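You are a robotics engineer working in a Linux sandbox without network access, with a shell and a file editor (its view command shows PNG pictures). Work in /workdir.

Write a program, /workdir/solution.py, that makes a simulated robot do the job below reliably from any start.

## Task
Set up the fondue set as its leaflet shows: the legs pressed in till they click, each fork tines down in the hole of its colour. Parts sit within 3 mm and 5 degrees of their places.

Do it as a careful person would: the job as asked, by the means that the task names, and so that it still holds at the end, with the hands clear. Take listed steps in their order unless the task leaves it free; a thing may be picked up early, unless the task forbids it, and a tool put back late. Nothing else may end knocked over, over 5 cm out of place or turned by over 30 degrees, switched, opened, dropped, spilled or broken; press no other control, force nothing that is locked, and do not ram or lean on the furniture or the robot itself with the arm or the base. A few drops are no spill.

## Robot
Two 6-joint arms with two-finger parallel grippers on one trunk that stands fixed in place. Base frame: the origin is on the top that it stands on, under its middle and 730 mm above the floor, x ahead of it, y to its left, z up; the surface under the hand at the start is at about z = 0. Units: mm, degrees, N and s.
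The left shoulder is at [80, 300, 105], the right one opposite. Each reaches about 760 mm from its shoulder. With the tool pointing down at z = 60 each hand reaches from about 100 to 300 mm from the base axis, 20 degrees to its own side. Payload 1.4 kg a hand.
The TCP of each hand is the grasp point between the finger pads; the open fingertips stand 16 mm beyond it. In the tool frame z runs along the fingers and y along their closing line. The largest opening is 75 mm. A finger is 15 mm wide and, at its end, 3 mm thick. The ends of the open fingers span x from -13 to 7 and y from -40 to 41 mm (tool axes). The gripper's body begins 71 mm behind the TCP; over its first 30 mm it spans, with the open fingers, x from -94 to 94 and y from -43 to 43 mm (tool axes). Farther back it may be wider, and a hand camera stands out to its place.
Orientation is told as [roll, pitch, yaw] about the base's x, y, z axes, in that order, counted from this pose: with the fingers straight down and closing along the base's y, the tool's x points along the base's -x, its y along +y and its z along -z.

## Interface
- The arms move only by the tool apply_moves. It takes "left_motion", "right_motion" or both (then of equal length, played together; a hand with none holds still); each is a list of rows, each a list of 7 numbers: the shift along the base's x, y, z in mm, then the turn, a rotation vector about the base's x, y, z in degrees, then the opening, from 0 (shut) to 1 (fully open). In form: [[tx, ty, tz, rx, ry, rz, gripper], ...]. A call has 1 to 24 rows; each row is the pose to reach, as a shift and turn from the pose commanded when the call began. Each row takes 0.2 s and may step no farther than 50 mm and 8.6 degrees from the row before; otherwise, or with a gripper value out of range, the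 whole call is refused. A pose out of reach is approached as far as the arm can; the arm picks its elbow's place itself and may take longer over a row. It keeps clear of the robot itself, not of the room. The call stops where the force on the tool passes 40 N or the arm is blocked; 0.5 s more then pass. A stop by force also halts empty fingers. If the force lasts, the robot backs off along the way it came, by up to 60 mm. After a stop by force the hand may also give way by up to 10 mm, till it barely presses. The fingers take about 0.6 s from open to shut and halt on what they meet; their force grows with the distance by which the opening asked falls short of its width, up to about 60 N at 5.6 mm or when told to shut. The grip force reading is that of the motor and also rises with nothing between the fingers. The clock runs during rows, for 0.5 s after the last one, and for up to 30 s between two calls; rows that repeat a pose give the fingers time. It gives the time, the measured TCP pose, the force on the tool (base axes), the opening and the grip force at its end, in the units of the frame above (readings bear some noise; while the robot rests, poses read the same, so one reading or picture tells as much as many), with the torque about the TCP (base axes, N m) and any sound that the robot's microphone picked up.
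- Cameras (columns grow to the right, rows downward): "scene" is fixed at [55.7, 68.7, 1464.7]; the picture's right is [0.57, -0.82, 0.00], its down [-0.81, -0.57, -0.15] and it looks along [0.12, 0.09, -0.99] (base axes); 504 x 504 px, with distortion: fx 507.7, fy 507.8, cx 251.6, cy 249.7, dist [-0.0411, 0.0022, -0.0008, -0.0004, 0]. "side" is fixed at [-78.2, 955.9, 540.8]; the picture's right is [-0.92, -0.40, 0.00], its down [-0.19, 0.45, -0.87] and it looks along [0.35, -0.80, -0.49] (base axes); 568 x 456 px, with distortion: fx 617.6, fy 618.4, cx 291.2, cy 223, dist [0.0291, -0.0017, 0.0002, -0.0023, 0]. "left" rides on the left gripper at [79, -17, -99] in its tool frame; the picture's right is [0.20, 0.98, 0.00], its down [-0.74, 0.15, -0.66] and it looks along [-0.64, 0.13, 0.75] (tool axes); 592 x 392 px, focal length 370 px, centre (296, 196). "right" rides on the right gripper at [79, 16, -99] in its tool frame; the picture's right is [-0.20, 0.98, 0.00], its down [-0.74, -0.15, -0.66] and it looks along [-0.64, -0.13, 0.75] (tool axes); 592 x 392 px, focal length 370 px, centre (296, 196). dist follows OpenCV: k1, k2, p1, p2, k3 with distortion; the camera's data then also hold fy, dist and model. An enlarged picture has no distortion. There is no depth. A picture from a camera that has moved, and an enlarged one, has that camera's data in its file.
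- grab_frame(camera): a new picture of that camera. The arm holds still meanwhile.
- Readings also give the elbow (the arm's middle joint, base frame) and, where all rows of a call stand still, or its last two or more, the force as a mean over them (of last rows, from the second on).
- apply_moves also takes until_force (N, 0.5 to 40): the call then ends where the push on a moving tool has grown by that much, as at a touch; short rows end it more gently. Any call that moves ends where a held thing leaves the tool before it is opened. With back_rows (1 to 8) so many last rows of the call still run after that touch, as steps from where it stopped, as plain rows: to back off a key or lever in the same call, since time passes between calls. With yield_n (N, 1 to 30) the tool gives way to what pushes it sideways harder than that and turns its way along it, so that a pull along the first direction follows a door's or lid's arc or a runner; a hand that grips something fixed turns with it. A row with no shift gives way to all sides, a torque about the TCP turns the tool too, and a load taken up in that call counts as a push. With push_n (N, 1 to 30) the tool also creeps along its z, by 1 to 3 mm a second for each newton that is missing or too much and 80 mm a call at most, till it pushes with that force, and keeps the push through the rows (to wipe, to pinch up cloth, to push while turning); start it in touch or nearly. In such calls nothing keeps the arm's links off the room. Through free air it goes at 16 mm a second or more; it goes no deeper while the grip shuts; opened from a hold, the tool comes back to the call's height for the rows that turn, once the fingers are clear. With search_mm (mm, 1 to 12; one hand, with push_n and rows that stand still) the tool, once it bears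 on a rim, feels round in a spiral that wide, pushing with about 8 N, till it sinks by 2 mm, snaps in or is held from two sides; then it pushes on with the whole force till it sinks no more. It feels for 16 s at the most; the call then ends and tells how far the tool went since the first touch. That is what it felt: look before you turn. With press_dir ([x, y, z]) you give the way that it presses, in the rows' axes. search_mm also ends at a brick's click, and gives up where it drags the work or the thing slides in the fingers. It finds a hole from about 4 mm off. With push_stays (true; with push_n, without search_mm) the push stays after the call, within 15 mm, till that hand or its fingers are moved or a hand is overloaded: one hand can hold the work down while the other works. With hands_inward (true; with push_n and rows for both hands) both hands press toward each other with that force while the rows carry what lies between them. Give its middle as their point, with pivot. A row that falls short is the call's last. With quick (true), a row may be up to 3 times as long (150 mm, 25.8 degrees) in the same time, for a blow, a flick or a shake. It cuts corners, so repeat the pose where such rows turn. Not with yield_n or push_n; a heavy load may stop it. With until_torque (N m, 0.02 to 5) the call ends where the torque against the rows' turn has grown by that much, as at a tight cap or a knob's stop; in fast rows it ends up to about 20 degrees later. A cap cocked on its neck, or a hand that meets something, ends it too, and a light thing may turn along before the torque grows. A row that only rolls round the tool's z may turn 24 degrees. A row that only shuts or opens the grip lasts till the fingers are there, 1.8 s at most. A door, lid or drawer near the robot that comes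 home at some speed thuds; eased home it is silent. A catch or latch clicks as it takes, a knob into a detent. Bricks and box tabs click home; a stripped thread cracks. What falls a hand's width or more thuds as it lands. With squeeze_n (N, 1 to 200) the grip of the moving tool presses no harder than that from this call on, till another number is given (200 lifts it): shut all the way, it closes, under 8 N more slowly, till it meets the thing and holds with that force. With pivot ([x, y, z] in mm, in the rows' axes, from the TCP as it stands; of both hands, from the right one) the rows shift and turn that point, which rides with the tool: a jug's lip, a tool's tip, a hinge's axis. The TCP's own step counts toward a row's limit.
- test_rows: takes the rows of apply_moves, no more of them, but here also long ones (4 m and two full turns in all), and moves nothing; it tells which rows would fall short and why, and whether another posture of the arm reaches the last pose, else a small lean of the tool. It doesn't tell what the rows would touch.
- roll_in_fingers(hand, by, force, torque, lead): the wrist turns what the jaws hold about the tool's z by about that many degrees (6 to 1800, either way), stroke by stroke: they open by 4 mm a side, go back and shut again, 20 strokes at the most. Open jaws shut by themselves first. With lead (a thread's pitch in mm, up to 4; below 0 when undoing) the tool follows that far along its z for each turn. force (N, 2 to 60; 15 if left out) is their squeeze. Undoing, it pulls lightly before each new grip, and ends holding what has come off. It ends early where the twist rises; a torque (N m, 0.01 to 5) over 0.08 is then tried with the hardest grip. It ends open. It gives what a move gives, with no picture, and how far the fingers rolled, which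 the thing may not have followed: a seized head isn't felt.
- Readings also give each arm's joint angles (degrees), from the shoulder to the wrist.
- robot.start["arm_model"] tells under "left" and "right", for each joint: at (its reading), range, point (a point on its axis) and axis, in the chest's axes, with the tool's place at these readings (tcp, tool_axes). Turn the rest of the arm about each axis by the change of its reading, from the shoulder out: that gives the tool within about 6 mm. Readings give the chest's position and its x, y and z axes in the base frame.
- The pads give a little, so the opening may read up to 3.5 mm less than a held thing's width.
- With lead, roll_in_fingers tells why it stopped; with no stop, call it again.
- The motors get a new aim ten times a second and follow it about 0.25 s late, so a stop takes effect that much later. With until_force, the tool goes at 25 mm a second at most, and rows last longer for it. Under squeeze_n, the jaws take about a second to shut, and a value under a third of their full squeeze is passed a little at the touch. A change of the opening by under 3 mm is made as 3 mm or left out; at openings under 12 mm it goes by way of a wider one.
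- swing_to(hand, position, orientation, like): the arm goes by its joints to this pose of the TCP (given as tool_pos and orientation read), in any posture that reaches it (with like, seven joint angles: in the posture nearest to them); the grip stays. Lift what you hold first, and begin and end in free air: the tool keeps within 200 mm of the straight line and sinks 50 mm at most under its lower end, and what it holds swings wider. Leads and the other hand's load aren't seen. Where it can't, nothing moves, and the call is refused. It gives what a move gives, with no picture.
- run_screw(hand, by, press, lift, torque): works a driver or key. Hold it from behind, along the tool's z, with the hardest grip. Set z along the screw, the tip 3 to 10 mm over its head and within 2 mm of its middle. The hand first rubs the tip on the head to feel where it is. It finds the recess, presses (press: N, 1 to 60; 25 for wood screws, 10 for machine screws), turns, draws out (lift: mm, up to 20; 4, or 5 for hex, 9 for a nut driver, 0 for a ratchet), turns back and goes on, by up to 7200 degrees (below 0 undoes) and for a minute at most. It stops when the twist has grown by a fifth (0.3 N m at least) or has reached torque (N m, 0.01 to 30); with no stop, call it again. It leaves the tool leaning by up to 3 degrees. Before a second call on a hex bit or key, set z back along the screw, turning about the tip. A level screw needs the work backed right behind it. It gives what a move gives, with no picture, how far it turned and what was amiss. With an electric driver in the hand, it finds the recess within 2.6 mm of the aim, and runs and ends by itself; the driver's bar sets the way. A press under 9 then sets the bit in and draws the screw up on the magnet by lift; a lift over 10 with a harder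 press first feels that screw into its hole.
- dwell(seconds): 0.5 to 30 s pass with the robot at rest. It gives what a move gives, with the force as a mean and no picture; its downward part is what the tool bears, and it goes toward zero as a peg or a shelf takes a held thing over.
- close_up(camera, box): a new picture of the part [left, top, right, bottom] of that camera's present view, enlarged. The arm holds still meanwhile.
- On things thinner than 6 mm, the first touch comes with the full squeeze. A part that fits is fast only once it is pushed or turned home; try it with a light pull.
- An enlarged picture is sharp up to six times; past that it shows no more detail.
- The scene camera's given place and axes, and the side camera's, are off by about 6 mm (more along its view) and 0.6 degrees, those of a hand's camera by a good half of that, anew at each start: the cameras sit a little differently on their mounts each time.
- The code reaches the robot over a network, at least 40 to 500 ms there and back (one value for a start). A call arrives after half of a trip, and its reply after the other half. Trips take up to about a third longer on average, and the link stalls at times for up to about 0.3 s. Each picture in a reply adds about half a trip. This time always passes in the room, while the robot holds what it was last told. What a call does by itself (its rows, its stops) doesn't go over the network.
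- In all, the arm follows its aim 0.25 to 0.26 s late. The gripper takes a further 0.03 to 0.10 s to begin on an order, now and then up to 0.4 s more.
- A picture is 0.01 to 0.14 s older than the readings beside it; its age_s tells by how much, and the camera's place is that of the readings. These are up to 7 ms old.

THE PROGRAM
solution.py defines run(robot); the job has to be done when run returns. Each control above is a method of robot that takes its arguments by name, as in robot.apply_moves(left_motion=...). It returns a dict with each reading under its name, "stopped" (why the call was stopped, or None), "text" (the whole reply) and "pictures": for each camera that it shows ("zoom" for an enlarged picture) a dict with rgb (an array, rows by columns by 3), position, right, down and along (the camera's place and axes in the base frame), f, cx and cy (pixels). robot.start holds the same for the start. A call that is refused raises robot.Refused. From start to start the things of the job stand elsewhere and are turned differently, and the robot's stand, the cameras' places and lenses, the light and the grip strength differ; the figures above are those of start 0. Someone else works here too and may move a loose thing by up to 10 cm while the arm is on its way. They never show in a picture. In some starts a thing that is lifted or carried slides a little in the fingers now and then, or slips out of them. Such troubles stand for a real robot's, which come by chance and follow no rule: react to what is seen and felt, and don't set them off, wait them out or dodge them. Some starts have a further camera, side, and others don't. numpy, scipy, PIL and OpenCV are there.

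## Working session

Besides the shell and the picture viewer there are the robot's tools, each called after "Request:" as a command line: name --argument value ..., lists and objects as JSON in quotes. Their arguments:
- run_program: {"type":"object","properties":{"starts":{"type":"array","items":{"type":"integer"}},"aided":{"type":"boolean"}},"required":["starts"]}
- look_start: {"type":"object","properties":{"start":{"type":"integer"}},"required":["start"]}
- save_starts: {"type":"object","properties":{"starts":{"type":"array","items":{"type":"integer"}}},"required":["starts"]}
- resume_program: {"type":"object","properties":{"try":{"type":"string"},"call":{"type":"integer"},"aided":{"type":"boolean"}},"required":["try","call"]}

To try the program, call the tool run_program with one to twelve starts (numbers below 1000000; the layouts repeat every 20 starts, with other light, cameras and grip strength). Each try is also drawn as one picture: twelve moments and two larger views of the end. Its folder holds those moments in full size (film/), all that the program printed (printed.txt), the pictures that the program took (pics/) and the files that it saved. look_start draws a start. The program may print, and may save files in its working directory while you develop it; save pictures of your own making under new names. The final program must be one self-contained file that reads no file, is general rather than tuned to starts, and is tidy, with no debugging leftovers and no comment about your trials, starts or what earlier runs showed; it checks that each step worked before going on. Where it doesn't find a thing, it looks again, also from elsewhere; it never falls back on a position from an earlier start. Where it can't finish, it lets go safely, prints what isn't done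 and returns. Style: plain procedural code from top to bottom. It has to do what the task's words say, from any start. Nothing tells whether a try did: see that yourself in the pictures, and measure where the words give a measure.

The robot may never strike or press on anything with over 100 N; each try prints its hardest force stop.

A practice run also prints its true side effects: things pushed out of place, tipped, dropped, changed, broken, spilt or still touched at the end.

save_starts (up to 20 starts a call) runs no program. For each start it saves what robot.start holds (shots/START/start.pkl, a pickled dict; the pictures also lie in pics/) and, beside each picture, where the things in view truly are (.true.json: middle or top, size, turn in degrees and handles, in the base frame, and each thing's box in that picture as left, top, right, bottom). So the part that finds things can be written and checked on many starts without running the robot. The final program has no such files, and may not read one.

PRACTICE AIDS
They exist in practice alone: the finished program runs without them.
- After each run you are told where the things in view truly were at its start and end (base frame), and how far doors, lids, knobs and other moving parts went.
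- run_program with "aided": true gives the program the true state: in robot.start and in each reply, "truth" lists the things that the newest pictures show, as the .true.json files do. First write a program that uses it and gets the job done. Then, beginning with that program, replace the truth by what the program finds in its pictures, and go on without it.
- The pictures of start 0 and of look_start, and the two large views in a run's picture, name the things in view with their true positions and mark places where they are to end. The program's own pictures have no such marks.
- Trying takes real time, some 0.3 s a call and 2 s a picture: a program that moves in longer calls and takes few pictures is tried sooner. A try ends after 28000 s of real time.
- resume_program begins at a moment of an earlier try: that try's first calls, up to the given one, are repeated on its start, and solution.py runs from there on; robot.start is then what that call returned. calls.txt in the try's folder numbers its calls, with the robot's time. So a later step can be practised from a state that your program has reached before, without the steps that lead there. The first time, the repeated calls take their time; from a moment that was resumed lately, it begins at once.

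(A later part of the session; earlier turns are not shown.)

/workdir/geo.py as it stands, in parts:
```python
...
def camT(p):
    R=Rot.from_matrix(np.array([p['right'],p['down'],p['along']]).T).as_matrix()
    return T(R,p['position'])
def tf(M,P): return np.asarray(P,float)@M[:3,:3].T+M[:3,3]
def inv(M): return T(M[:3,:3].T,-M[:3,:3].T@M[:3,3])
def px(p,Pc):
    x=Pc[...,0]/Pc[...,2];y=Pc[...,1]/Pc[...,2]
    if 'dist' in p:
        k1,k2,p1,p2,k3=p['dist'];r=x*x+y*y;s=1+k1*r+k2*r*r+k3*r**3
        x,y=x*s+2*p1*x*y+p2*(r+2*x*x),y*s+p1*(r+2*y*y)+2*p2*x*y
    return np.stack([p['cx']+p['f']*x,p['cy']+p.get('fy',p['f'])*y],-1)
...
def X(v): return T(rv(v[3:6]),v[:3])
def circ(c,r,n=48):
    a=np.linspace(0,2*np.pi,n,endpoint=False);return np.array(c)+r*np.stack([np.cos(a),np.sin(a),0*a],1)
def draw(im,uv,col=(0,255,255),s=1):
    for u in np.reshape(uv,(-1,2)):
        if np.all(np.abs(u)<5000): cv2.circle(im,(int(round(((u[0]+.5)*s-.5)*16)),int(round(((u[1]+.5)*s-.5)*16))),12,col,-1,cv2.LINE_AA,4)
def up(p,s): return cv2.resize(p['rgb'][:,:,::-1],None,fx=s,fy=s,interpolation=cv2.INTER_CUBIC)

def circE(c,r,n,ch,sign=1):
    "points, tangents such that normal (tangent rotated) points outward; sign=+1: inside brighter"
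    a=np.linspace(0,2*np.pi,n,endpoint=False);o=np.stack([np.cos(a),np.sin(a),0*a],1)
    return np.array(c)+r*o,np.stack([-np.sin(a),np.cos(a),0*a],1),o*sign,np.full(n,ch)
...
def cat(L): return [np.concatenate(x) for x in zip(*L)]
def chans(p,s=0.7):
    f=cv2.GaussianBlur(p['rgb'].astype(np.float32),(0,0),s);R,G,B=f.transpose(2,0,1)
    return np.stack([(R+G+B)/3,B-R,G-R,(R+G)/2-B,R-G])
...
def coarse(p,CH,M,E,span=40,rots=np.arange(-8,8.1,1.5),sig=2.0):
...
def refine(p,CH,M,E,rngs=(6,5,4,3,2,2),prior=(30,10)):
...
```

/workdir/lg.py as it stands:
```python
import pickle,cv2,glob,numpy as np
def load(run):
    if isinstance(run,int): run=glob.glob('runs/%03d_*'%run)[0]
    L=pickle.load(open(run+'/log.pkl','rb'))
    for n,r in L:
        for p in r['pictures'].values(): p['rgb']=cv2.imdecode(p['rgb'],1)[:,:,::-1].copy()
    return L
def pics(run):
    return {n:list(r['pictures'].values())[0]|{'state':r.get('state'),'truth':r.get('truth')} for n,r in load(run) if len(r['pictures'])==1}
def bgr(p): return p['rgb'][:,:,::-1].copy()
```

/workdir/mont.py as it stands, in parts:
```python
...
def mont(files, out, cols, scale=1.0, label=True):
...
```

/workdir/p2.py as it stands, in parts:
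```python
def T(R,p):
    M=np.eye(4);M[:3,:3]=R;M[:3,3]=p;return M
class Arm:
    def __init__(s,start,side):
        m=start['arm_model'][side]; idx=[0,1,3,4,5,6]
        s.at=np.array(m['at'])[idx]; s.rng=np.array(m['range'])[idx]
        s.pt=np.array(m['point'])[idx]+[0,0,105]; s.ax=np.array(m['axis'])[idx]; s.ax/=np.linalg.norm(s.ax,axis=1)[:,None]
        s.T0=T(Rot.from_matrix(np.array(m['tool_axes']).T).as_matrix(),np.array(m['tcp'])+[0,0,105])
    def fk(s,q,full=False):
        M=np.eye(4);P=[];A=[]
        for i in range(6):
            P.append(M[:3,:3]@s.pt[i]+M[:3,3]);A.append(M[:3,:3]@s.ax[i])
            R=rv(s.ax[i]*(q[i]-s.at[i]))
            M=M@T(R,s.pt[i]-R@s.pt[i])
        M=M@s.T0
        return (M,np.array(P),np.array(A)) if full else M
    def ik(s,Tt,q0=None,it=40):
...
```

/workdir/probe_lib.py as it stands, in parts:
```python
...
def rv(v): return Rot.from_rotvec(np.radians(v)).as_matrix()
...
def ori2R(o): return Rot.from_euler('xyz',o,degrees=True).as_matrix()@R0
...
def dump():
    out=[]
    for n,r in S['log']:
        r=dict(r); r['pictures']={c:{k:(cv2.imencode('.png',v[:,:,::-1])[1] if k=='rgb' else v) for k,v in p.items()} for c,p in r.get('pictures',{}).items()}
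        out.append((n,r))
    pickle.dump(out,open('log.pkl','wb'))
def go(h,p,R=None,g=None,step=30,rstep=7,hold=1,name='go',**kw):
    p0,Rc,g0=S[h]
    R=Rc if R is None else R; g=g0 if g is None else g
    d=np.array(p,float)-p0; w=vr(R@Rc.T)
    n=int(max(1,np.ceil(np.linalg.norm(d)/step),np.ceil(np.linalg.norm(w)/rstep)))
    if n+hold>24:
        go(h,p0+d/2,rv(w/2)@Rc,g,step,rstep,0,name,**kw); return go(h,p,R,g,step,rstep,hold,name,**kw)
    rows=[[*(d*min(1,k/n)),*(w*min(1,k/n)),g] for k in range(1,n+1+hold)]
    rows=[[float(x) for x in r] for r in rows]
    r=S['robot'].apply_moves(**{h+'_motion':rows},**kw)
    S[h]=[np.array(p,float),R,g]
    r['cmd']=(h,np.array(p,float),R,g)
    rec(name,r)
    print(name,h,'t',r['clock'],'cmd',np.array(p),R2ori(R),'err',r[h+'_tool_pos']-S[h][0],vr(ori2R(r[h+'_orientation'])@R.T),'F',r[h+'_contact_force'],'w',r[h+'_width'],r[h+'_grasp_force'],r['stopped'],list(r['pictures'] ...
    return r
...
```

```bash
cd /workdir; cat > cal1.py <<'E'
from lg import *; from geo import *; from mont import mont
import sys
def model():
    L=[circE([-4,22,34.4],31.67,60,0)]+[circE([-4+58*np.cos(a),22+58*np.sin(a),41.3],12.63,30,0) for a in np.radians([0,120,240])]+[circE([-4+x*36,-95,80],12.33,30,c) for x,c in zip((-1.5,-.5,.5,1.5),(1,2,3,4))]
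    return cat(L)
out={}
for run,h,B in(('runs/005_start0','left',[384,240,0]),('runs/005_start1','right',[434,-160,0])):
    L=load(run);P=pics(run);B=T(np.eye(3),B);E=model();D=[];ims=[]
    for k,p in P.items():
        CH=chans(p);M=coarse(p,CH,inv(camT(p))@B,E,span=50);M,q,n,ok,res=refine(p,CH,M,E,(8,6,5,4,3,2,1.5),prior=(10,5))
        good=np.abs(res)<0.6;idx=np.where(ok)[0][good]
        D.append(dict(k=k,p={a:b for a,b in p.items() if a!='rgb'},M=M,P=E[0][idx],idx=idx,q=q[idx],n=n[idx]))
        im=up(p,1);draw(im,px(p,tf(M,E[0])));ims.append(im)
    print(run,[len(d['idx']) for d in D])
    out[run]=(h,B,L[0][1],D);mont(ims[:24],'v/%s.png'%h,6,0.5)
pickle.dump(out,open('cal1.pkl','wb'))
E
python3 cal1.py
cat > cal2.py <<'E'
from geo import *
out=pickle.load(open('cal1.pkl','rb'))
def torques(a,q):
    M,P,A=a.fk(q,True)
    com=[(P[1]+P[2])/2,(P[2]+P[3])/2,(P[3]+P[4])/2,P[5],(P[5]+M[:3,3])/2];m=[1.25,.85,.46,.35,.6]
    return np.array([sum(mm*-9.81e-3*np.cross(A[i],c-P[i])[2] for j,(c,mm) in enumerate(zip(com,m)) if j+1>=i) for i in range(6)])
for run,(h,B,st,D) in out.items():
    a=Arm(st,h);D=[d for d in D if len(d['idx'])>130]
    for d in D:
        s=d['p']['state'];d['Tt']=T(ori2R(s[h+'_orientation']),s[h+'_tool_pos']);d['Ct']=inv(d['Tt'])@camT(d['p'])
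        d['j']=np.array(s[h+'_joint angles'])[[0,1,3,4,5,6]]
    Ct=T(Rot.from_matrix([d['Ct'][:3,:3] for d in D]).mean().as_matrix(),np.mean([d['Ct'][:3,3] for d in D],0))
    print(run,len(D),'Ct',Ct[:3,3],np.std([d['Ct'][:3,3] for d in D],0),'fk-read',np.std([a.fk(d['j'])[:3,3]-d['Tt'][:3,3] for d in D],0))
    for d in D:
        Tr=camT(d['p'])@inv(Ct);d['jq']=a.ik(Tr,d['j'])[0];d['tau']=torques(a,d['jq']);d['C']=B@inv(d['M'])
    print(' jq-j',np.std([d['jq']-d['j'] for d in D],0),'tau',np.mean([d['tau'] for d in D],0),np.std([d['tau'] for d in D],0))
    def cam(v,d):
        q=d['jq']+v[:6]+v[18:24]*d['tau']+v[24:30]*(d['jq']-a.at)/100+v[30:36]*np.tanh(d['tau']/0.05)
        return X(v[12:18])@a.fk(q)@Ct@X(v[6:12])
    def err(v):
        o=[]
        for d in D:
            Cm=cam(v,d);Tm=Cm@inv(Ct);Tc=d['C']@inv(Ct)
            o.append(np.r_[Tc[:3,3]-Tm[:3,3],Rot.from_matrix(Tc[:3,:3]@Tm[:3,:3].T).as_rotvec(degrees=True)])
        return np.array(o)
    for name,free in(('off+he',range(12)),('+base',range(18)),('off+he+flex',[*range(12),*range(18,24)]),('+gain',[*range(12),*range(18,30)]),('+play',[*range(12),*range(18,24),*range(30,36)]),('all',range(36))):
        free=list(free)
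        def full(x): v=np.zeros(36);v[free]=x;return v
        s=least_squares(lambda x:np.r_[(err(full(x))*[1,1,1,3,3,3]).ravel(),x*0.05],np.zeros(len(free)),loss='soft_l1',f_scale=0.5);v=full(s.x);e=err(v)
        print(' ',name,'rms',e.std(0),'\n     ',*[v[i:i+6] for i in range(0,36,6) if np.any(v[i:i+6])])
    print(e[-8:])
E
python3 cal2.py
```

```text
runs/005_start0 [245, 234, 205, 236, 233, 245, 186, 246, 246, 182, 256, 200, 208, 259, 245, 163, 190, 243, 207, 221, 250, 259, 219, 180, 233, 229, 229, 257, 249, 261, 203, 253, 241, 230, 219, 263, 261, 203, 216, 247, 211, 251, 262, 242, 249, 251, 251, 248, 249, 248, 251, 249]
runs/005_start1 [232, 236, 233, 238, 188, 172, 201, 223, 222, 226, 233, 230, 238, 164, 114, 228, 240, 269, 259, 263, 216, 226, 229, 249, 247, 241, 196, 236, 225, 202, 236, 202, 225, 236, 237, 222, 234, 195, 205, 235, 171, 268, 237, 253, 205, 211, 212, 209, 206, 206, 211, 205]
runs/005_start0 52 Ct [  78.83  -16.66 -100.42] [0.55 0.56 0.28] fk-read [0.17 0.18 0.24]
 jq-j [0.15 0.09 0.08 0.11 0.07 0.16] tau [ 0.    3.86  4.81  0.33  0.1  -0.01] [0.   1.76 0.29 0.34 0.24 0.04]
  off+he rms [0.83 0.71 1.02 0.19 0.18 0.14] 
      [ 0.4   0.45 -0.38  1.02  0.36  1.73] [-0.96 -0.28  3.58 -0.06 -0.01  0.05]
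  +base rms [0.33 0.52 0.32 0.08 0.1  0.15] 
      [-1.13  0.26 -0.29  1.65  0.17  1.31] [-0.77  1.64  0.58 -0.1  -0.04  0.11] [ 0.   -2.06 -6.52  0.07 -0.47 -0.97]
  off+he+flex rms [0.62 0.71 0.6  0.15 0.19 0.15] 
      [ 0.42  0.54 -2.46  0.96  0.48  1.74] [-0.95 -0.24  3.36 -0.01 -0.05 -0.01] [-0.   -0.02  0.43  0.06 -0.4   1.23]
  +gain rms [0.46 0.73 0.46 0.13 0.19 0.14] 
      [ 0.4   3.51 -3.24  1.1   0.44  1.69] [-0.89 -0.6   3.25  0.03  0.01  0.01] [-0.   -0.38  0.51  0.28  1.12  1.99] [0.04 4.68 0.93 1.52 1.81 0.13]
  +play rms [0.6  0.71 0.59 0.16 0.18 0.15] 
      [ 0.44  0.58 -1.24  0.91  0.49  1.74] [-0.94 -0.14  3.31 -0.02 -0.04 -0.04] [-0.   -0.02  0.44 -0.08 -0.35  6.68] [-0.   -0.03 -1.25  0.09 -0.03 -0.41]
  all rms [0.2  0.5  0.22 0.07 0.07 0.12] 
      [-1.29  0.48  0.13  1.18  0.2   1.29] [-0.74  0.74  1.51 -0.01 -0.01  0.09] [ 0.08 -2.08 -3.9  -0.05 -1.01 -1.18] [ 0.    0.02 -0.04  0.36  0.98  1.93] [-0.18  0.32  0.21  0.08  0.47  0.1 ] [-0.    0.17  0.13  0.08  0.01 -0.05]
[[-0.04 -1.03  0.04  0.05  0.04 -0.2 ]
 [ 0.15  0.57 -0.   -0.01 -0.01  0.12]
 [-0.13  0.1  -0.15  0.04  0.02  0.05]
 [ 0.16  0.54  0.09 -0.03 -0.01  0.1 ]
 [-0.08 -0.24  0.22  0.05 -0.01 -0.03]
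 [-0.04 -0.24 -0.2  -0.01  0.05 -0.02]
 [-0.12 -0.75  0.25  0.04 -0.   -0.14]
 [-0.09 -0.46  0.31  0.01 -0.03 -0.01]]
runs/005_start1 51 Ct [ 78.58  16.9  -99.8 ] [0.53 0.66 0.3 ] fk-read [0.2  0.15 0.24]
 jq-j [0.1  0.09 0.14 0.08 0.05 0.11] tau [ 0.    5.55  4.84  0.35  0.06 -0.01] [0.   1.59 0.28 0.26 0.24 0.04]
  off+he rms [1.69 2.12 3.06 0.15 0.29 0.14] 
      [-0.39  2.64 -3.49  5.05  2.7   1.42] [ 0.65 -3.62 12.08 -0.04 -0.43  0.15]
  +base rms [0.46 0.67 0.29 0.08 0.09 0.13] 
      [-1.98  0.29 -0.26  4.45  2.74  2.29] [ 1.02  0.19  5.5  -0.11 -0.45  0.29] [ 2.19 -5.93 -5.45 -0.08 -0.13  2.61]
  off+he+flex rms [1.23 1.92 1.44 0.29 0.39 0.15] 
      [ -0.48   3.32 -11.16   5.45   2.68   1.42] [ 0.69 -4.14 12.19 -0.06 -0.39  0.03] [-0.   -0.1   1.53 -0.66 -0.39  0.04]
  +gain rms [1.02 1.23 0.66 0.26 0.45 0.26] 
      [ -0.2   16.75 -14.83   5.08   2.6    1.29] [ 0.59 -3.15  9.11  0.16 -0.48  0.02] [-0.   -1.78  2.29 -0.26  2.59 -8.58] [-2.03 20.43  1.57  3.84  2.91 -0.42]
  +play rms [1.25 1.98 1.41 0.28 0.4  0.15] 
      [-0.46  1.68 -5.58  5.24  2.69  1.41] [ 0.67 -3.91 11.97 -0.07 -0.41  0.07] [-0.   -0.11  1.54 -0.94 -0.55 -4.41] [ 0.    1.68 -5.58  0.27  0.03  0.31]
  all rms [0.33 0.65 0.21 0.06 0.06 0.12] 
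      [-2.11  0.51 -0.43  4.3   2.7   2.27] [ 0.98 -1.03  6.79 -0.02 -0.48  0.3 ] [ 2.31 -5.9  -4.06  0.11 -0.79  2.79] [ 0.    0.    0.09  0.3   0.74 -3.07] [-0.22  0.58  0.27  0.22  0.08  0.02] [ 0.    0.51 -0.43  0.15  0.05  0.26]
[[-0.27  0.92  0.13  0.05 -0.03  0.21]
 [ 0.17 -0.85 -0.03  0.05 -0.04 -0.05]
 [-0.06  0.11  0.1   0.02 -0.03  0.11]
 [ 0.2  -0.59 -0.01  0.04 -0.01 -0.1 ]
 [ 0.32 -0.03 -0.03  0.01 -0.03  0.02]
 [-0.06  0.15 -0.11  0.09  0.01  0.12]
 [-0.22  0.05  0.15  0.05  0.01  0.04]
 [ 0.04 -0.52 -0.04  0.08  0.02 -0.03]]
```

```bash
cd /workdir; cat > cal3.py <<'E'
from geo import *
from lg import load
out=pickle.load(open('cal1.pkl','rb'))
def torques(a,q):
    M,P,A=a.fk(q,True)
    com=[(P[1]+P[2])/2,(P[2]+P[3])/2,(P[3]+P[4])/2,P[5],(P[5]+M[:3,3])/2];m=[1.25,.85,.46,.35,.6]
    return np.array([sum(mm*-9.81e-3*np.cross(A[i],c-P[i])[2] for j,(c,mm) in enumerate(zip(com,m)) if j+1>=i) for i in range(6)])
for run,(h,B,st,D) in out.items():
    a=Arm(st,h);D=[d for d in D if len(d['idx'])>130]
    L=load(run);prev=None;dirs={}
    for n,r in L:
        if 'cmdq' in r:
            if prev is not None: dq=r['cmdq']-prev;last=np.where(np.abs(dq)>0.3,np.sign(dq),last)
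            else: last=np.zeros(6)
            prev=r['cmdq']
        elif n[0]=='l': dirs[n]=last
    Tt=T(ori2R(st[h+'_orientation']),st[h+'_tool_pos']);Ct=inv(Tt)@camT(st['pictures'][h]);print('Ct',Ct[:3,3],'pts',a.pt.tolist())
    rows=[];y=[]
    for d in D:
        Tr=camT(d['p'])@inv(Ct);q=a.ik(Tr,np.array(d['p']['state'][h+'_joint angles'])[[0,1,3,4,5,6]])[0];d['q']=q;d['tau']=torques(a,q);d['Tc']=B@inv(d['M'])@inv(Ct)
    names=['off%d'%i for i in range(1,7)]+['he%s'%i for i in 'xyzabc']+['b%s'%i for i in 'xyzab']+['flex%d'%i for i in range(1,7)]+['dir%d'%i for i in range(1,7)]+['play%d'%i for i in range(1,7)]+['L%d%s'%(i,c) for i in range(1,6) for c in 'xyzabc']+['gain%d'%i for i in range(1,7)]
    def tool(v,d):
        q=d['q']+v[:6]+v[17:23]*d['tau']+v[23:29]*dirs[d['k']]+v[29:35]*np.tanh(d['tau']/0.05)+v[65:71]*(d['q']-a.at)/100
        M=T(np.eye(3),a.pt[0])@X([*v[12:17],0])@T(np.eye(3),-a.pt[0])
        for i in range(6):
            R=rv(a.ax[i]*(q[i]-a.at[i]));M=M@T(R,a.pt[i]-R@a.pt[i])
            if i<5 and np.any(v[35+6*i:41+6*i]): M=M@T(np.eye(3),a.pt[i+1])@X(v[35+6*i:41+6*i])@T(np.eye(3),-a.pt[i+1])
        return M@a.T0@X(v[6:12])
    def err(v):
        o=[]
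        for d in D:
            Tm=tool(v,d);Tc=d['Tc'];o.append(np.r_[Tc[:3,3]-Tm[:3,3],Rot.from_matrix(Tc[:3,:3]@Tm[:3,:3].T).as_rotvec(degrees=True)])
        return np.array(o)
    W=np.array([1,1,1,4,4,4])
    free=[*range(15)]
    def full(x): v=np.zeros(len(names));v[free]=x;return v
    s=least_squares(lambda x:np.r_[(err(full(x))*W).ravel(),x*0.02],np.zeros(len(free)));v=full(s.x)
    e0=(err(v)*W).ravel();J=np.stack([((err(v+np.eye(len(v))[i]*0.01)*W).ravel()-e0)/0.01 for i in range(len(v))],1);y=J@v-e0
    def fit(f):
        x=np.linalg.solve(J[:,f].T@J[:,f]+np.eye(len(f))*0.002,J[:,f].T@y);r=y-J[:,f]@x;return x,r
    for it in range(9):
        x,r=fit(free);print(run,'rms',(r.reshape(-1,6)/W).std(0),round(r.std(),3),names[free[-1]],x[-1].round(2))
        c=sorted([(fit(free+[i])[1].std(),i) for i in range(len(v)) if i not in free])
        if it in(1,2,3):print('    next',[(names[i],round(float(s),3)) for s,i in c[:5]])
        if it<8:free.append(c[0][1])
    print({names[i]:round(float(t),2) for i,t in zip(free,x)})
E
python3 cal3.py
```

```text
Ct [  78.45  -16.65 -100.52] pts [[60.0, 300.0, 64.1], [80.0, 299.9, 105.0], [191.2, 299.3, 344.5], [442.1, 298.1, 371.2], [481.8, 298.0, 297.3], [442.4, 298.1, 261.9]]
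runs/005_start0 rms [0.33 0.53 0.33 0.14 0.11 0.15] 0.487 bz -5.53
runs/005_start0 rms [0.31 0.43 0.33 0.14 0.11 0.1 ] 0.428 dir1 -0.1
    next [('bb', 0.355), ('gain5', 0.373), ('flex5', 0.376), ('play4', 0.406), ('play5', 0.408)]
runs/005_start0 rms [0.3  0.42 0.29 0.08 0.1  0.1 ] 0.355 bb -0.52
    next [('play4', 0.321), ('flex4', 0.345), ('gain4', 0.346), ('play2', 0.349), ('L1x', 0.349)]
runs/005_start0 rms [0.21 0.42 0.27 0.08 0.07 0.1 ] 0.321 play4 0.12
    next [('play2', 0.312), ('flex2', 0.316), ('gain2', 0.317), ('L1x', 0.317), ('play5', 0.317)]
runs/005_start0 rms [0.21 0.42 0.24 0.08 0.06 0.1 ] 0.312 play2 0.14
runs/005_start0 rms [0.22 0.42 0.23 0.07 0.06 0.09] 0.307 play5 0.05
runs/005_start0 rms [0.22 0.4  0.22 0.07 0.06 0.09] 0.301 L1x -1.17
runs/005_start0 rms [0.22 0.4  0.22 0.07 0.06 0.09] 0.299 L2a -0.08
runs/005_start0 rms [0.21 0.4  0.22 0.07 0.06 0.09] 0.297 L2y 0.39
{'off1': -0.06, 'off2': 0.44, 'off3': -0.15, 'off4': 1.31, 'off5': 0.32, 'off6': 0.96, 'hex': -1.76, 'hey': -0.81, 'hez': -1.41, 'hea': -0.03, 'heb': -0.08, 'hec': -0.34, 'bx': 5.63, 'by': -3.33, 'bz': -5.27, 'dir1': -0.1, 'bb': -0.7, 'play4': 0.13, 'play2': 0.14, 'play5': 0.07, 'L1x': -1.24, 'L2a': -0.11, 'L2y': 0.39}
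Ct [  78.6    17.15 -100.09] pts [[60.0, -300.0, 64.1], [80.0, -299.9, 105.0], [191.1, -299.5, 344.5], [441.9, -298.7, 370.9], [482.0, -298.6, 297.2], [442.7, -298.6, 261.6]]
runs/005_start1 rms [0.46 0.69 0.28 0.09 0.09 0.13] 0.465 bz -5.94
runs/005_start1 rms [0.37 0.42 0.26 0.09 0.09 0.09] 0.358 dir1 -0.12
    next [('play4', 0.33), ('L4c', 0.334), ('flex4', 0.334), ('L4a', 0.338), ('gain4', 0.339)]
runs/005_start1 rms [0.3  0.42 0.24 0.09 0.07 0.09] 0.33 play4 0.16
    next [('L4c', 0.311), ('L4a', 0.314), ('L3c', 0.314), ('L2y', 0.315), ('L1c', 0.315)]
runs/005_start1 rms [0.22 0.4  0.24 0.09 0.07 0.09] 0.311 L4c -0.18
    next [('gain4', 0.301), ('bb', 0.302), ('flex4', 0.303), ('gain3', 0.305), ('flex3', 0.306)]
runs/005_start1 rms [0.21 0.4  0.23 0.08 0.06 0.09] 0.301 gain4 -0.34
runs/005_start1 rms [0.21 0.4  0.22 0.07 0.06 0.09] 0.292 bb -0.15
runs/005_start1 rms [0.21 0.37 0.23 0.06 0.06 0.08] 0.281 play5 0.07
runs/005_start1 rms [0.21 0.36 0.23 0.06 0.06 0.08] 0.277 L2a -0.09
runs/005_start1 rms [0.21 0.36 0.22 0.06 0.07 0.08] 0.272 ba 0.09
{'off1': 0.7, 'off2': 0.59, 'off3': -0.62, 'off4': 4.57, 'off5': 2.72, 'off6': 1.25, 'hex': -3.77, 'hey': -0.2, 'hez': 3.87, 'hea': 0.18, 'heb': -0.07, 'hec': 1.39, 'bx': 15.66, 'by': -2.56, 'bz': -6.22, 'dir1': -0.12, 'play4': 0.13, 'L4c': -0.19, 'gain4': -0.4, 'bb': -0.34, 'play5': 0.09, 'L2a': -0.09, 'ba': 0.09}
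```

```bash
cd /workdir; cat > dims1.py <<'E'
from lg import *; from geo import *; from mont import mont
P=pics(4);B=T(np.eye(3),[434,190,0.])
def model():
    L=[circE([-4,22,34.4],31.67,60,0)]+[circE([-4+58*np.cos(a),22+58*np.sin(a),41.3],12.63,30,0) for a in np.radians([0,120,240])]+[circE([-4+x*36,-95,80],12.33,30,c) for x,c in zip((-1.5,-.5,.5,1.5),(1,2,3,4))]
    return cat(L)
C={}
for k in('s_base','z_base'):
    p=P[k];CH=chans(p);M=coarse(p,CH,inv(camT(p))@B,model(),rots=[0]);M=refine(p,CH,M,model(),(8,6,4,3,2),prior=(3,.3))[0];C[k[0]]=B@inv(M);print(k,C[k[0]][:3,3]-p['position'])
def show(k,L,s=2,crop=None):
    p=P[k];im=up(p,s)
    for pts in L: draw(im,prj(p,C[k[0]],pts),s=s)
    return im if crop is None else im[crop[1]*s:crop[3]*s,crop[0]*s:crop[2]*s]
def tri(uvs):
    A=[];b=[]
    for k,uv in uvs:
        p=P[k];c=C[k[0]];d=c[:3,:3]@np.array([(uv[0]-p['cx'])/p['f'],(uv[1]-p['cy'])/p['f'],1]);d/=np.linalg.norm(d);Q=np.eye(3)-np.outer(d,d);A.append(Q);b.append(Q@c[:3,3])
    return np.linalg.lstsq(np.vstack(A),np.concatenate(b),rcond=None)[0]
def rect(x0,x1,y0,y1,z): return np.vstack([np.linspace([a,b,z],[c,d,z],25) for a,b,c,d in((x0,y0,x1,y0),(x1,y0,x1,y1),(x1,y1,x0,y1),(x0,y1,x0,y0))])
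if __name__=='__main__':
    b=np.array([434,190,0])
    base=[rect(-80,80,-115,115,26)+b,rect(-80,80,-115,115,10)+b,rect(-79,71,-111,-79,80)+b,circ(b+[-4,22,34.4],28),circ(b+[-4,22,26],31.6),circ(b+[54,22,41.3],9,20),circ(b+[54,22,26],12.5,20)]
    legs=[circ([235,y,z],r,16) for y in(380,430,480) for z,r in((95,8),(105,3.5),(28,9))]
    pot=[circ([416,447,72.5],58.5,90),circ([416,447,72.5],54,90),circ([416,447,16],58.5,90)]
    small=[circ([278,268,40],21.5),circ([278,268,10],21.5),circ([287,164,24],30),circ([287,164,10],30),circ([287,164,38],8,20),circ([152,44,28],26),circ([152,44,28],23),circ([152,44,0],26)]
    mont([show('s_base',base),show('s_legs',legs),show('s_pot',pot),show('s_small',small)],'v/a.png',2,0.85)
E
python3 dims1.py
```

```text
s_base [-2.38 -9.81 -0.69]
z_base [-0.48 -0.97  3.36]
```

View /workdir/v/a.png

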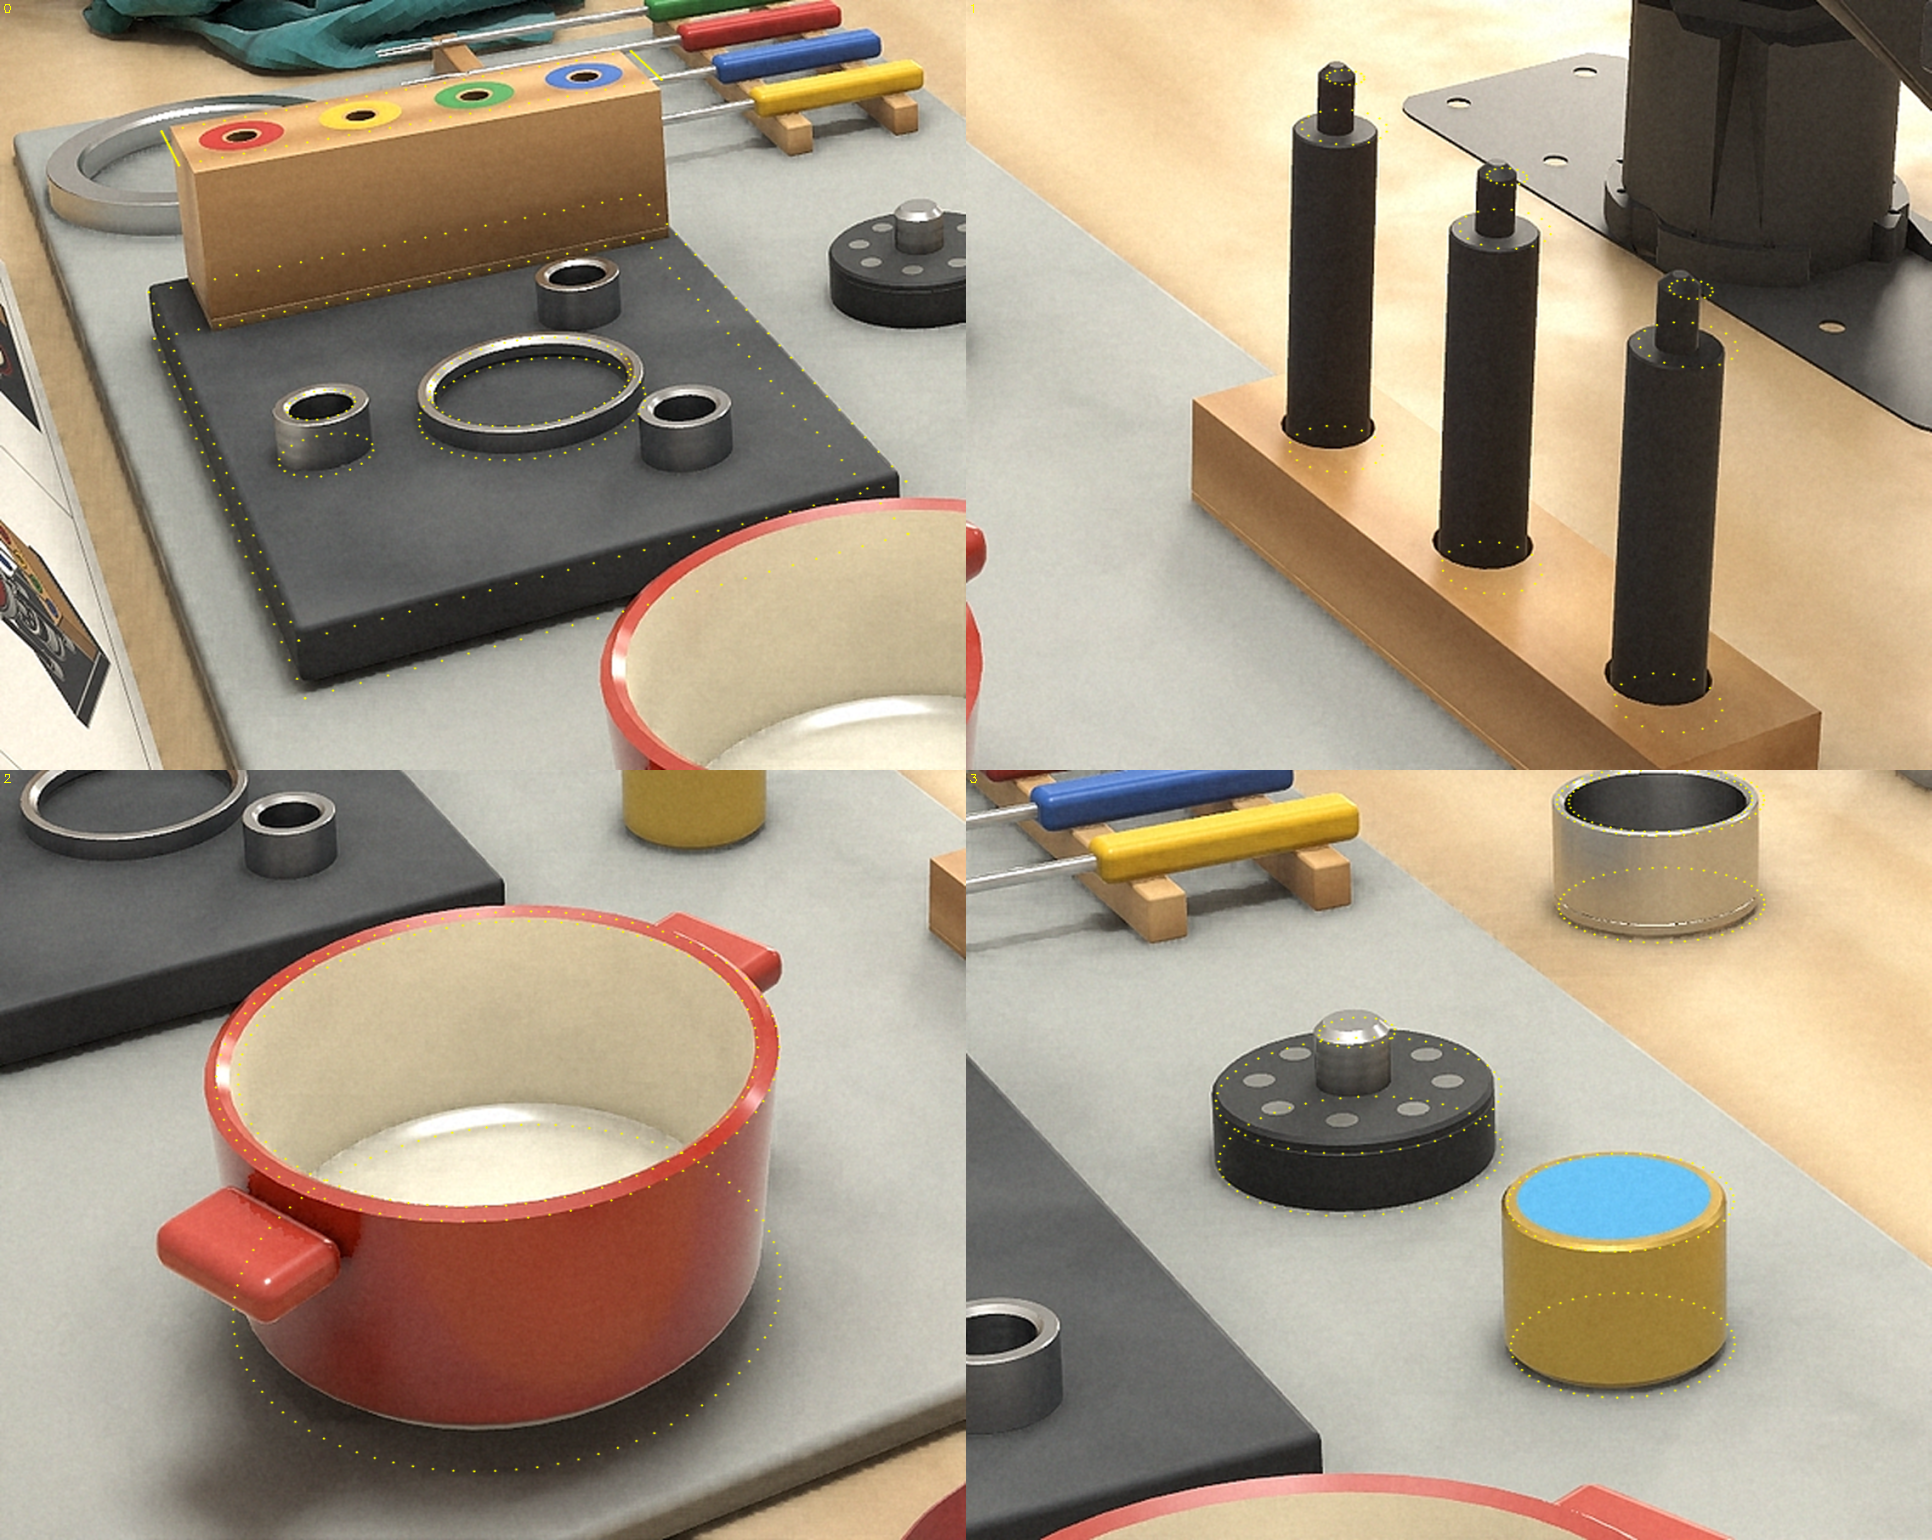

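```bash
mkdir -p /workdir/src; cd /workdir; cat > src/a_core.py <<'E'
import cv2
import numpy as np
from scipy.ndimage import map_coordinates
from scipy.optimize import least_squares
from scipy.spatial.transform import Rotation

# ------------------------------------------------------------------ geometry

DOWN = np.diag([-1.0, 1.0, -1.0, 1.0])
UP = np.array([0.0, 0.0, 1.0])


class Failed(Exception):
    """A step did not work; the message says why."""


def frame(place=(0, 0, 0), turn=(0, 0, 0)):
    """Pose(s) from a place and a rotation vector in degrees."""
    place, turn = np.broadcast_arrays(np.asarray(place, float), np.asarray(turn, float))
    pose = np.tile(np.eye(4), place.shape[:-1] + (1, 1))
    pose[..., :3, :3] = Rotation.from_rotvec(turn.copy(), degrees=True).as_matrix()
    pose[..., :3, 3] = place
    return pose


def about(axis, degrees):
    """Rotation(s) about the x, y or z axis."""
    return frame(turn=np.multiply.outer(degrees, np.eye(3)['xyz'.index(axis)]))


def nudge(six):
    return frame(six[..., :3], six[..., 3:])


def six_of(pose):
    turn = Rotation.from_matrix(pose[..., :3, :3]).as_rotvec(degrees=True)
    return np.concatenate([pose[..., :3, 3], turn], -1)


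def inverse(pose):
    return np.linalg.inv(pose)


def carry(pose, points):
    """Points moved by a pose, or by each of several poses."""
    return np.asarray(points, float) @ np.swapaxes(pose[..., :3, :3], -1, -2) + pose[..., None, :3, 3]


def raised(pose, height):
    return frame([0, 0, height]) @ pose


def length(vectors):
    return np.linalg.norm(vectors, axis=-1)


def unit(vectors):
    return vectors / (length(vectors)[..., None] + 1e-12)


def heading(vector):
    return np.degrees(np.arctan2(vector[1], vector[0]))


def angle(a, b):
    return np.degrees(np.arccos(np.clip(unit(a) @ unit(b), -1, 1)))


def swung(pose, axis, direction):
    """The pose turned the shortest way, about its origin, till one of its axes has that direction."""
    turn = unit(np.cross(pose[:3, axis], direction)) * angle(pose[:3, axis], direction)
    return frame(pose[:3, 3], turn) @ frame(-pose[:3, 3]) @ pose


def circle(radius, z=0.0, count=16):
    a = np.linspace(0, 2 * np.pi, count, endpoint=False)
    return np.stack([radius * np.cos(a), radius * np.sin(a), np.full(count, float(z))], 1)


def grid(*axes):
    return np.stack(np.meshgrid(*axes, indexing='ij'), -1).reshape(-1, len(axes)).astype(float)


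# ------------------------------------------------------------------ the arm's model

JOINTS = [0, 1, 3, 4, 5, 6]
# What is calibrated, with its expected size: joint zeros, the arm's mount, the camera's mount.
FIT_SPREAD = np.array([2, 1, 1, 4, 4, 4, 12, 12, 8, 0.6, 0.6, 0.01, 3, 3, 3, 0.3, 0.3, 0.3])


def read_tool(reply, hand):
    turn = Rotation.from_euler('xyz', reply[hand + '_orientation'], degrees=True).as_rotvec(degrees=True)
    return frame(reply[hand + '_tool_pos'], turn) @ DOWN


def read_camera(picture):
    axes = np.array([picture['right'], picture['down'], picture['along']]).T
    return frame(picture['position'], Rotation.from_matrix(axes).as_rotvec(degrees=True))


def describe_arm(robot, hand):
    """Link lengths, limits and present state of one arm."""
    model = robot.start['arm_model'][hand]
    chest = np.array(robot.start['chest position'])
    points, axes = np.array(model['point'])[JOINTS] + chest, np.array(model['axis'])[JOINTS]
    angles = np.array(model['at'])[JOINTS]
    wrist = points[5] + axes[5] * (axes[5] @ (points[4] - points[5]))
    forearm = points[3] - points[2]
    tool = read_tool(robot.start, hand)
    return {
        'robot': robot, 'hand': hand, 'sign': np.sign(axes[0, 2]),
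        'foot': np.array([*points[0, :2], 0]), 'shoulder': (length((points[1] - points[0])[:2]), points[1, 2]),
        'links': (length(points[2] - points[1]), length(forearm), length(wrist - points[3])),
        'crank': angle(forearm, UP) - angles[1] - angles[2],
        'wrist': np.array(model['tool_axes']) @ (wrist - chest - model['tcp']),
        'limits': np.array(model['range'])[JOINTS],
        'camera': inverse(tool) @ read_camera(robot.start['pictures'][hand]),
        'fit': np.zeros(len(FIT_SPREAD)), 'command': tool, 'reading': tool, 'reply': robot.start,
        'opening': 75.0, 'load': None}


def link_points(arm, q):
    """Shoulder, elbow and the two wrist joints for joint angles q."""
    azimuth = np.radians(arm['sign'] * q[..., 0])
    slopes = np.radians([q[..., 1], q[..., 1] + q[..., 2] + arm['crank'], q[..., 1:4].sum(-1)])
    radius, z = (np.full(azimuth.shape, v) for v in arm['shoulder'])
    points = []
    for link, slope in zip((0, *arm['links']), (0, *slopes)):
        radius, z = radius + link * np.sin(slope), z + link * np.cos(slope)
        points.append(arm['foot'] + np.stack([radius * np.cos(azimuth), radius * np.sin(azimuth), z], -1))
    return np.stack(points, -2)


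def forward(arm, q):
    sign = arm['sign']
    return (frame(link_points(arm, q)[..., 3, :]) @ about('z', sign * q[..., 0]) @ about('y', q[..., 1:4].sum(-1) - 180)
            @ about('x', sign * (90 - q[..., 4])) @ about('z', -sign * q[..., 5]) @ DOWN @ frame(-arm['wrist']))


def backward(arm, tool):
    """Joint angles for tool pose(s); the elbow's angle is far out of range where it can't reach."""
    upper, fore, short = arm['links']
    wrist = carry(tool, [arm['wrist']])[..., 0, :] - arm['foot']
    azimuth = np.degrees(np.arctan2(wrist[..., 1], wrist[..., 0]))
    rest = (about('z', -azimuth) @ tool @ DOWN)[..., :3, :3]
    pitch = np.arctan2(rest[..., 0, 2], rest[..., 2, 2])
    swing = np.degrees(np.arcsin(np.clip(rest[..., 1, 2], -1, 1)))
    roll = np.degrees(np.arctan2(rest[..., 1, 0], rest[..., 1, 1]))
    out = length(wrist[..., :2]) + short * np.sin(pitch) - arm['shoulder'][0]
    high = wrist[..., 2] + short * np.cos(pitch) - arm['shoulder'][1]
    cosine = (out ** 2 + high ** 2 - upper ** 2 - fore ** 2) / (2 * upper * fore)
    bend = np.arccos(np.clip(cosine, -1, 1))
    lean = np.degrees(np.arctan2(out, high) - np.arctan2(fore * np.sin(bend), upper + fore * np.cos(bend)))
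    elbow = np.where(cosine > 0.985, -90.0, np.degrees(bend) - arm['crank'])
    sign = arm['sign']
    return np.stack([sign * azimuth, lean, elbow, np.degrees(pitch) + 180 - lean - elbow,
                     90 + sign * swing, -sign * roll], -1)


def mount(arm, fit):
    return frame(arm['foot']) @ nudge(fit[6:12]) @ frame(-arm['foot'])


def true_tool(arm, q, fit=None):
    """Where the tool truly is when the motors read q."""
    fit = arm['fit'] if fit is None else fit
    return mount(arm, fit) @ forward(arm, q + fit[:6])


def hand_camera(arm, fit=None):
    """The hand camera's true pose in the tool's frame."""
    return arm['camera'] @ nudge((arm['fit'] if fit is None else fit)[12:])


def motor_angles(arm, tool):
    return backward(arm, inverse(mount(arm, arm['fit'])) @ tool) - arm['fit'][:6]


def joint_room(arm, q):
    """Degrees left to the nearest joint limit."""
    return np.minimum(q - arm['limits'][:, 0], arm['limits'][:, 1] - q).min(-1)


def angles_now(arm):
    return backward(arm, arm['reading'])


def tool_now(arm):
    return true_tool(arm, angles_now(arm))


def tool_aim(arm):
    return true_tool(arm, backward(arm, arm['command']))


# ------------------------------------------------------------------ moving

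def play(arm, angles, **options):
    """Send the arm through these motor angles, one a row. Returns False if it was stopped on the way."""
    hand, poses = arm['hand'], forward(arm, np.array(angles))
    for first in range(0, len(poses), 24):
        part = poses[first:first + 24]
        turns = six_of(part @ inverse(arm['command']))[:, 3:]
        rows = np.c_[part[:, :3, 3] - arm['command'][:3, 3], turns, np.full(len(part), arm['opening'] / 75)]
        reply = arm['robot'].apply_moves(**{hand + '_motion': rows.tolist()}, **options)
        arm.update(reply=reply, reading=read_tool(reply, hand), command=part[-1])
        note('play', hand, len(part), reply['clock'], 'at', tool_now(arm)[:3, 3], 'lag', arm['reading'][:3, 3] - part[-1][:3, 3], 'F', reply[hand + '_contact_force'], 'w', reply[hand + '_width'], reply[hand + '_grasp_force'], options or '', extra(reply))  # dbg
        if reply['stopped'] or 'out of reach' in reply['text']:
            arm['command'] = arm['reading']
            return False
    return True


def paced(arm, dense, speed):
    """Rows along a dense list of motor angles: about `speed` mm a row at most, easing in and out."""
    poses = forward(arm, dense)
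    steps = six_of(inverse(poses[:-1]) @ poses[1:])
    joint_steps = np.abs(np.diff(dense, axis=0)).max(1)
    cost = np.max([length(steps[:, :3]) / speed, length(steps[:, 3:]) / 6.5, joint_steps / 9], 0)
    cost = np.r_[0, np.cumsum(cost + 1e-9)]
    count = int(cost[-1] * 1.15) + 2
    rate = np.minimum(np.minimum(np.arange(1, count + 1), np.arange(count, 0, -1)) / 2, 1)
    marks = np.cumsum(rate) / rate.sum() * cost[-1]
    return np.stack([np.interp(marks, cost, joint) for joint in dense.T], 1)


def straight(start, end, count=24):
    """Poses along a straight line."""
    share = np.linspace(0, 1, count)[:, None]
    return start @ nudge(share * six_of(inverse(start) @ end))


def glide(arm, tool, speed=12.0, **options):
    """Move the tool along a straight line. Returns False if it was stopped on the way."""
    dense = motor_angles(arm, straight(tool_aim(arm), tool))
    if joint_room(arm, dense[1:]).min() < min(0.3, joint_room(arm, dense[0]) - 0.1):
        raise Failed('a straight move is out of reach')
    return play(arm, paced(arm, dense, speed), **options)


def settle(arm, tool, within=0.35):
    """In free air: correct the command till the readings say that the tool is there."""
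    for _ in range(4):
        off = six_of(inverse(tool) @ tool_now(arm))
        if length(off[:3]) < within and length(off[3:]) < within:
            return
        arm['command'] = arm['reading']
        glide(arm, tool, 5)


def set_opening(arm, opening, **options):
    arm['opening'] = float(opening)
    play(arm, [backward(arm, arm['command'])] * 2, **options)
    return arm['reply'][arm['hand'] + '_width']
E
cat > src/z_dev.py <<'E'


# ---- development harness
import pickle as _pickle, traceback as _tb
np.set_printoptions(precision=2, suppress=True, linewidth=200)
DEV = {'log': [], 'notes': [], 'marks': [], 'n': 0}
def note(*a):
    s = ' '.join(('%.2f' % x) if isinstance(x, (float, np.floating)) else str(x) for x in a)
    DEV['notes'].append('[%d] %s' % (DEV['n'], s))
    if DEV.get('echo'): print(DEV['notes'][-1])
def extra(reply):
    return ' | '.join(l for l in reply['text'].split('\n') if not l.startswith(('left_', 'right_', 'chest', 'clock', 'left joints', 'right joints', 'truth')))[:400]
def mark(name, data):
    DEV['marks'].append((DEV['n'], name, data))
class Spy:
    def __init__(s, robot):
        s.robot, s.start, s.Refused = robot, robot.start, robot.Refused
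        s.keep('start', {}, robot.start)
    def keep(s, name, kw, r):
        r = dict(r)
        r['pictures'] = {c: {k: (cv2.imencode('.png', v[:, :, ::-1])[1] if k == 'rgb' else v) for k, v in p.items()} for c, p in r.get('pictures', {}).items()}
        r['kw'] = kw
        DEV['log'].append((name, r))
    def __getattr__(s, name):
        def call(**kw):
            r = getattr(s.robot, name)(**kw)
            DEV['n'] += 1
            s.keep(name, kw, r)
            if 'truth' in r: DEV['truth'] = r['truth']
            return r
        return call
_run = run
def run(robot):
    try:
        _run(Spy(robot))
    except Exception:
        t = _tb.format_exc(); print(t[-900:]); note(t)
    if not DEV.get('replay'):
        _pickle.dump(DEV['log'], open('log.pkl', 'wb'))
        _pickle.dump(DEV['marks'], open('marks.pkl', 'wb'))
        open('notes.txt', 'w').write('\n'.join(DEV['notes']) + '\n')
E
python3 - <<'E'
import pickle,types
exec(open('src/a_core.py').read())
np.set_printoptions(precision=2,suppress=True,linewidth=200)
for h in('left','right'):
  C=[]
  for n in range(20):
    r=types.SimpleNamespace(start=pickle.load(open(f'shots/{n}/start.pkl','rb')))
    a=describe_arm(r,h);q=np.array(r.start['arm_model'][h]['at'])[JOINTS]
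    C.append(np.r_[six_of(a['camera']),six_of(inverse(forward(a,q))@a['reading']),backward(a,a['reading'])-q,a['wrist'],a['links'],a['crank']])
  print(h,'\n',np.mean(C,0),'\n',np.std(C,0))
from lg import load
for run,h in(('runs/005_start0','left'),('runs/005_start1','right')):
    L=load(run);a=describe_arm(types.SimpleNamespace(start=L[0][1]),h)
    print(np.std([backward(a,read_tool(r,h))-np.array(r[h+'_joint angles'])[JOINTS] for n,r in L if 'cmdq' in r],0))
E
```

```text
left 
 [  78.95  -16.37 -100.42  -34.35  -27.96   74.68   -0.01    0.04    0.01   -0.     -0.01    0.     -0.     -0.01    0.01   -0.02   -0.     -0.01  -44.01   -0.01 -166.31  264.04  252.24   74.01
  -13.76] 
 [0.32 0.26 0.17 0.06 0.06 0.06 0.14 0.15 0.12 0.03 0.03 0.03 0.02 0.05 0.07 0.05 0.03 0.04 0.05 0.05 0.03 0.03 0.05 0.03 0.01]
right 
 [  79.06   16.36 -100.11  -29.5   -36.25   96.81   -0.06    0.06   -0.01   -0.01   -0.     -0.      0.01    0.01   -0.02    0.     -0.01    0.    -43.99   -0.02 -166.3   264.03  252.23   74.01
  -13.76] 
 [0.66 0.68 0.15 0.06 0.05 0.06 0.11 0.16 0.2  0.03 0.03 0.03 0.02 0.04 0.08 0.06 0.03 0.04 0.04 0.04 0.03 0.02 0.04 0.04 0.01]
[0.04 0.04 0.05 0.05 0.05 0.06]
[0.04 0.05 0.06 0.05 0.04 0.05]
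```

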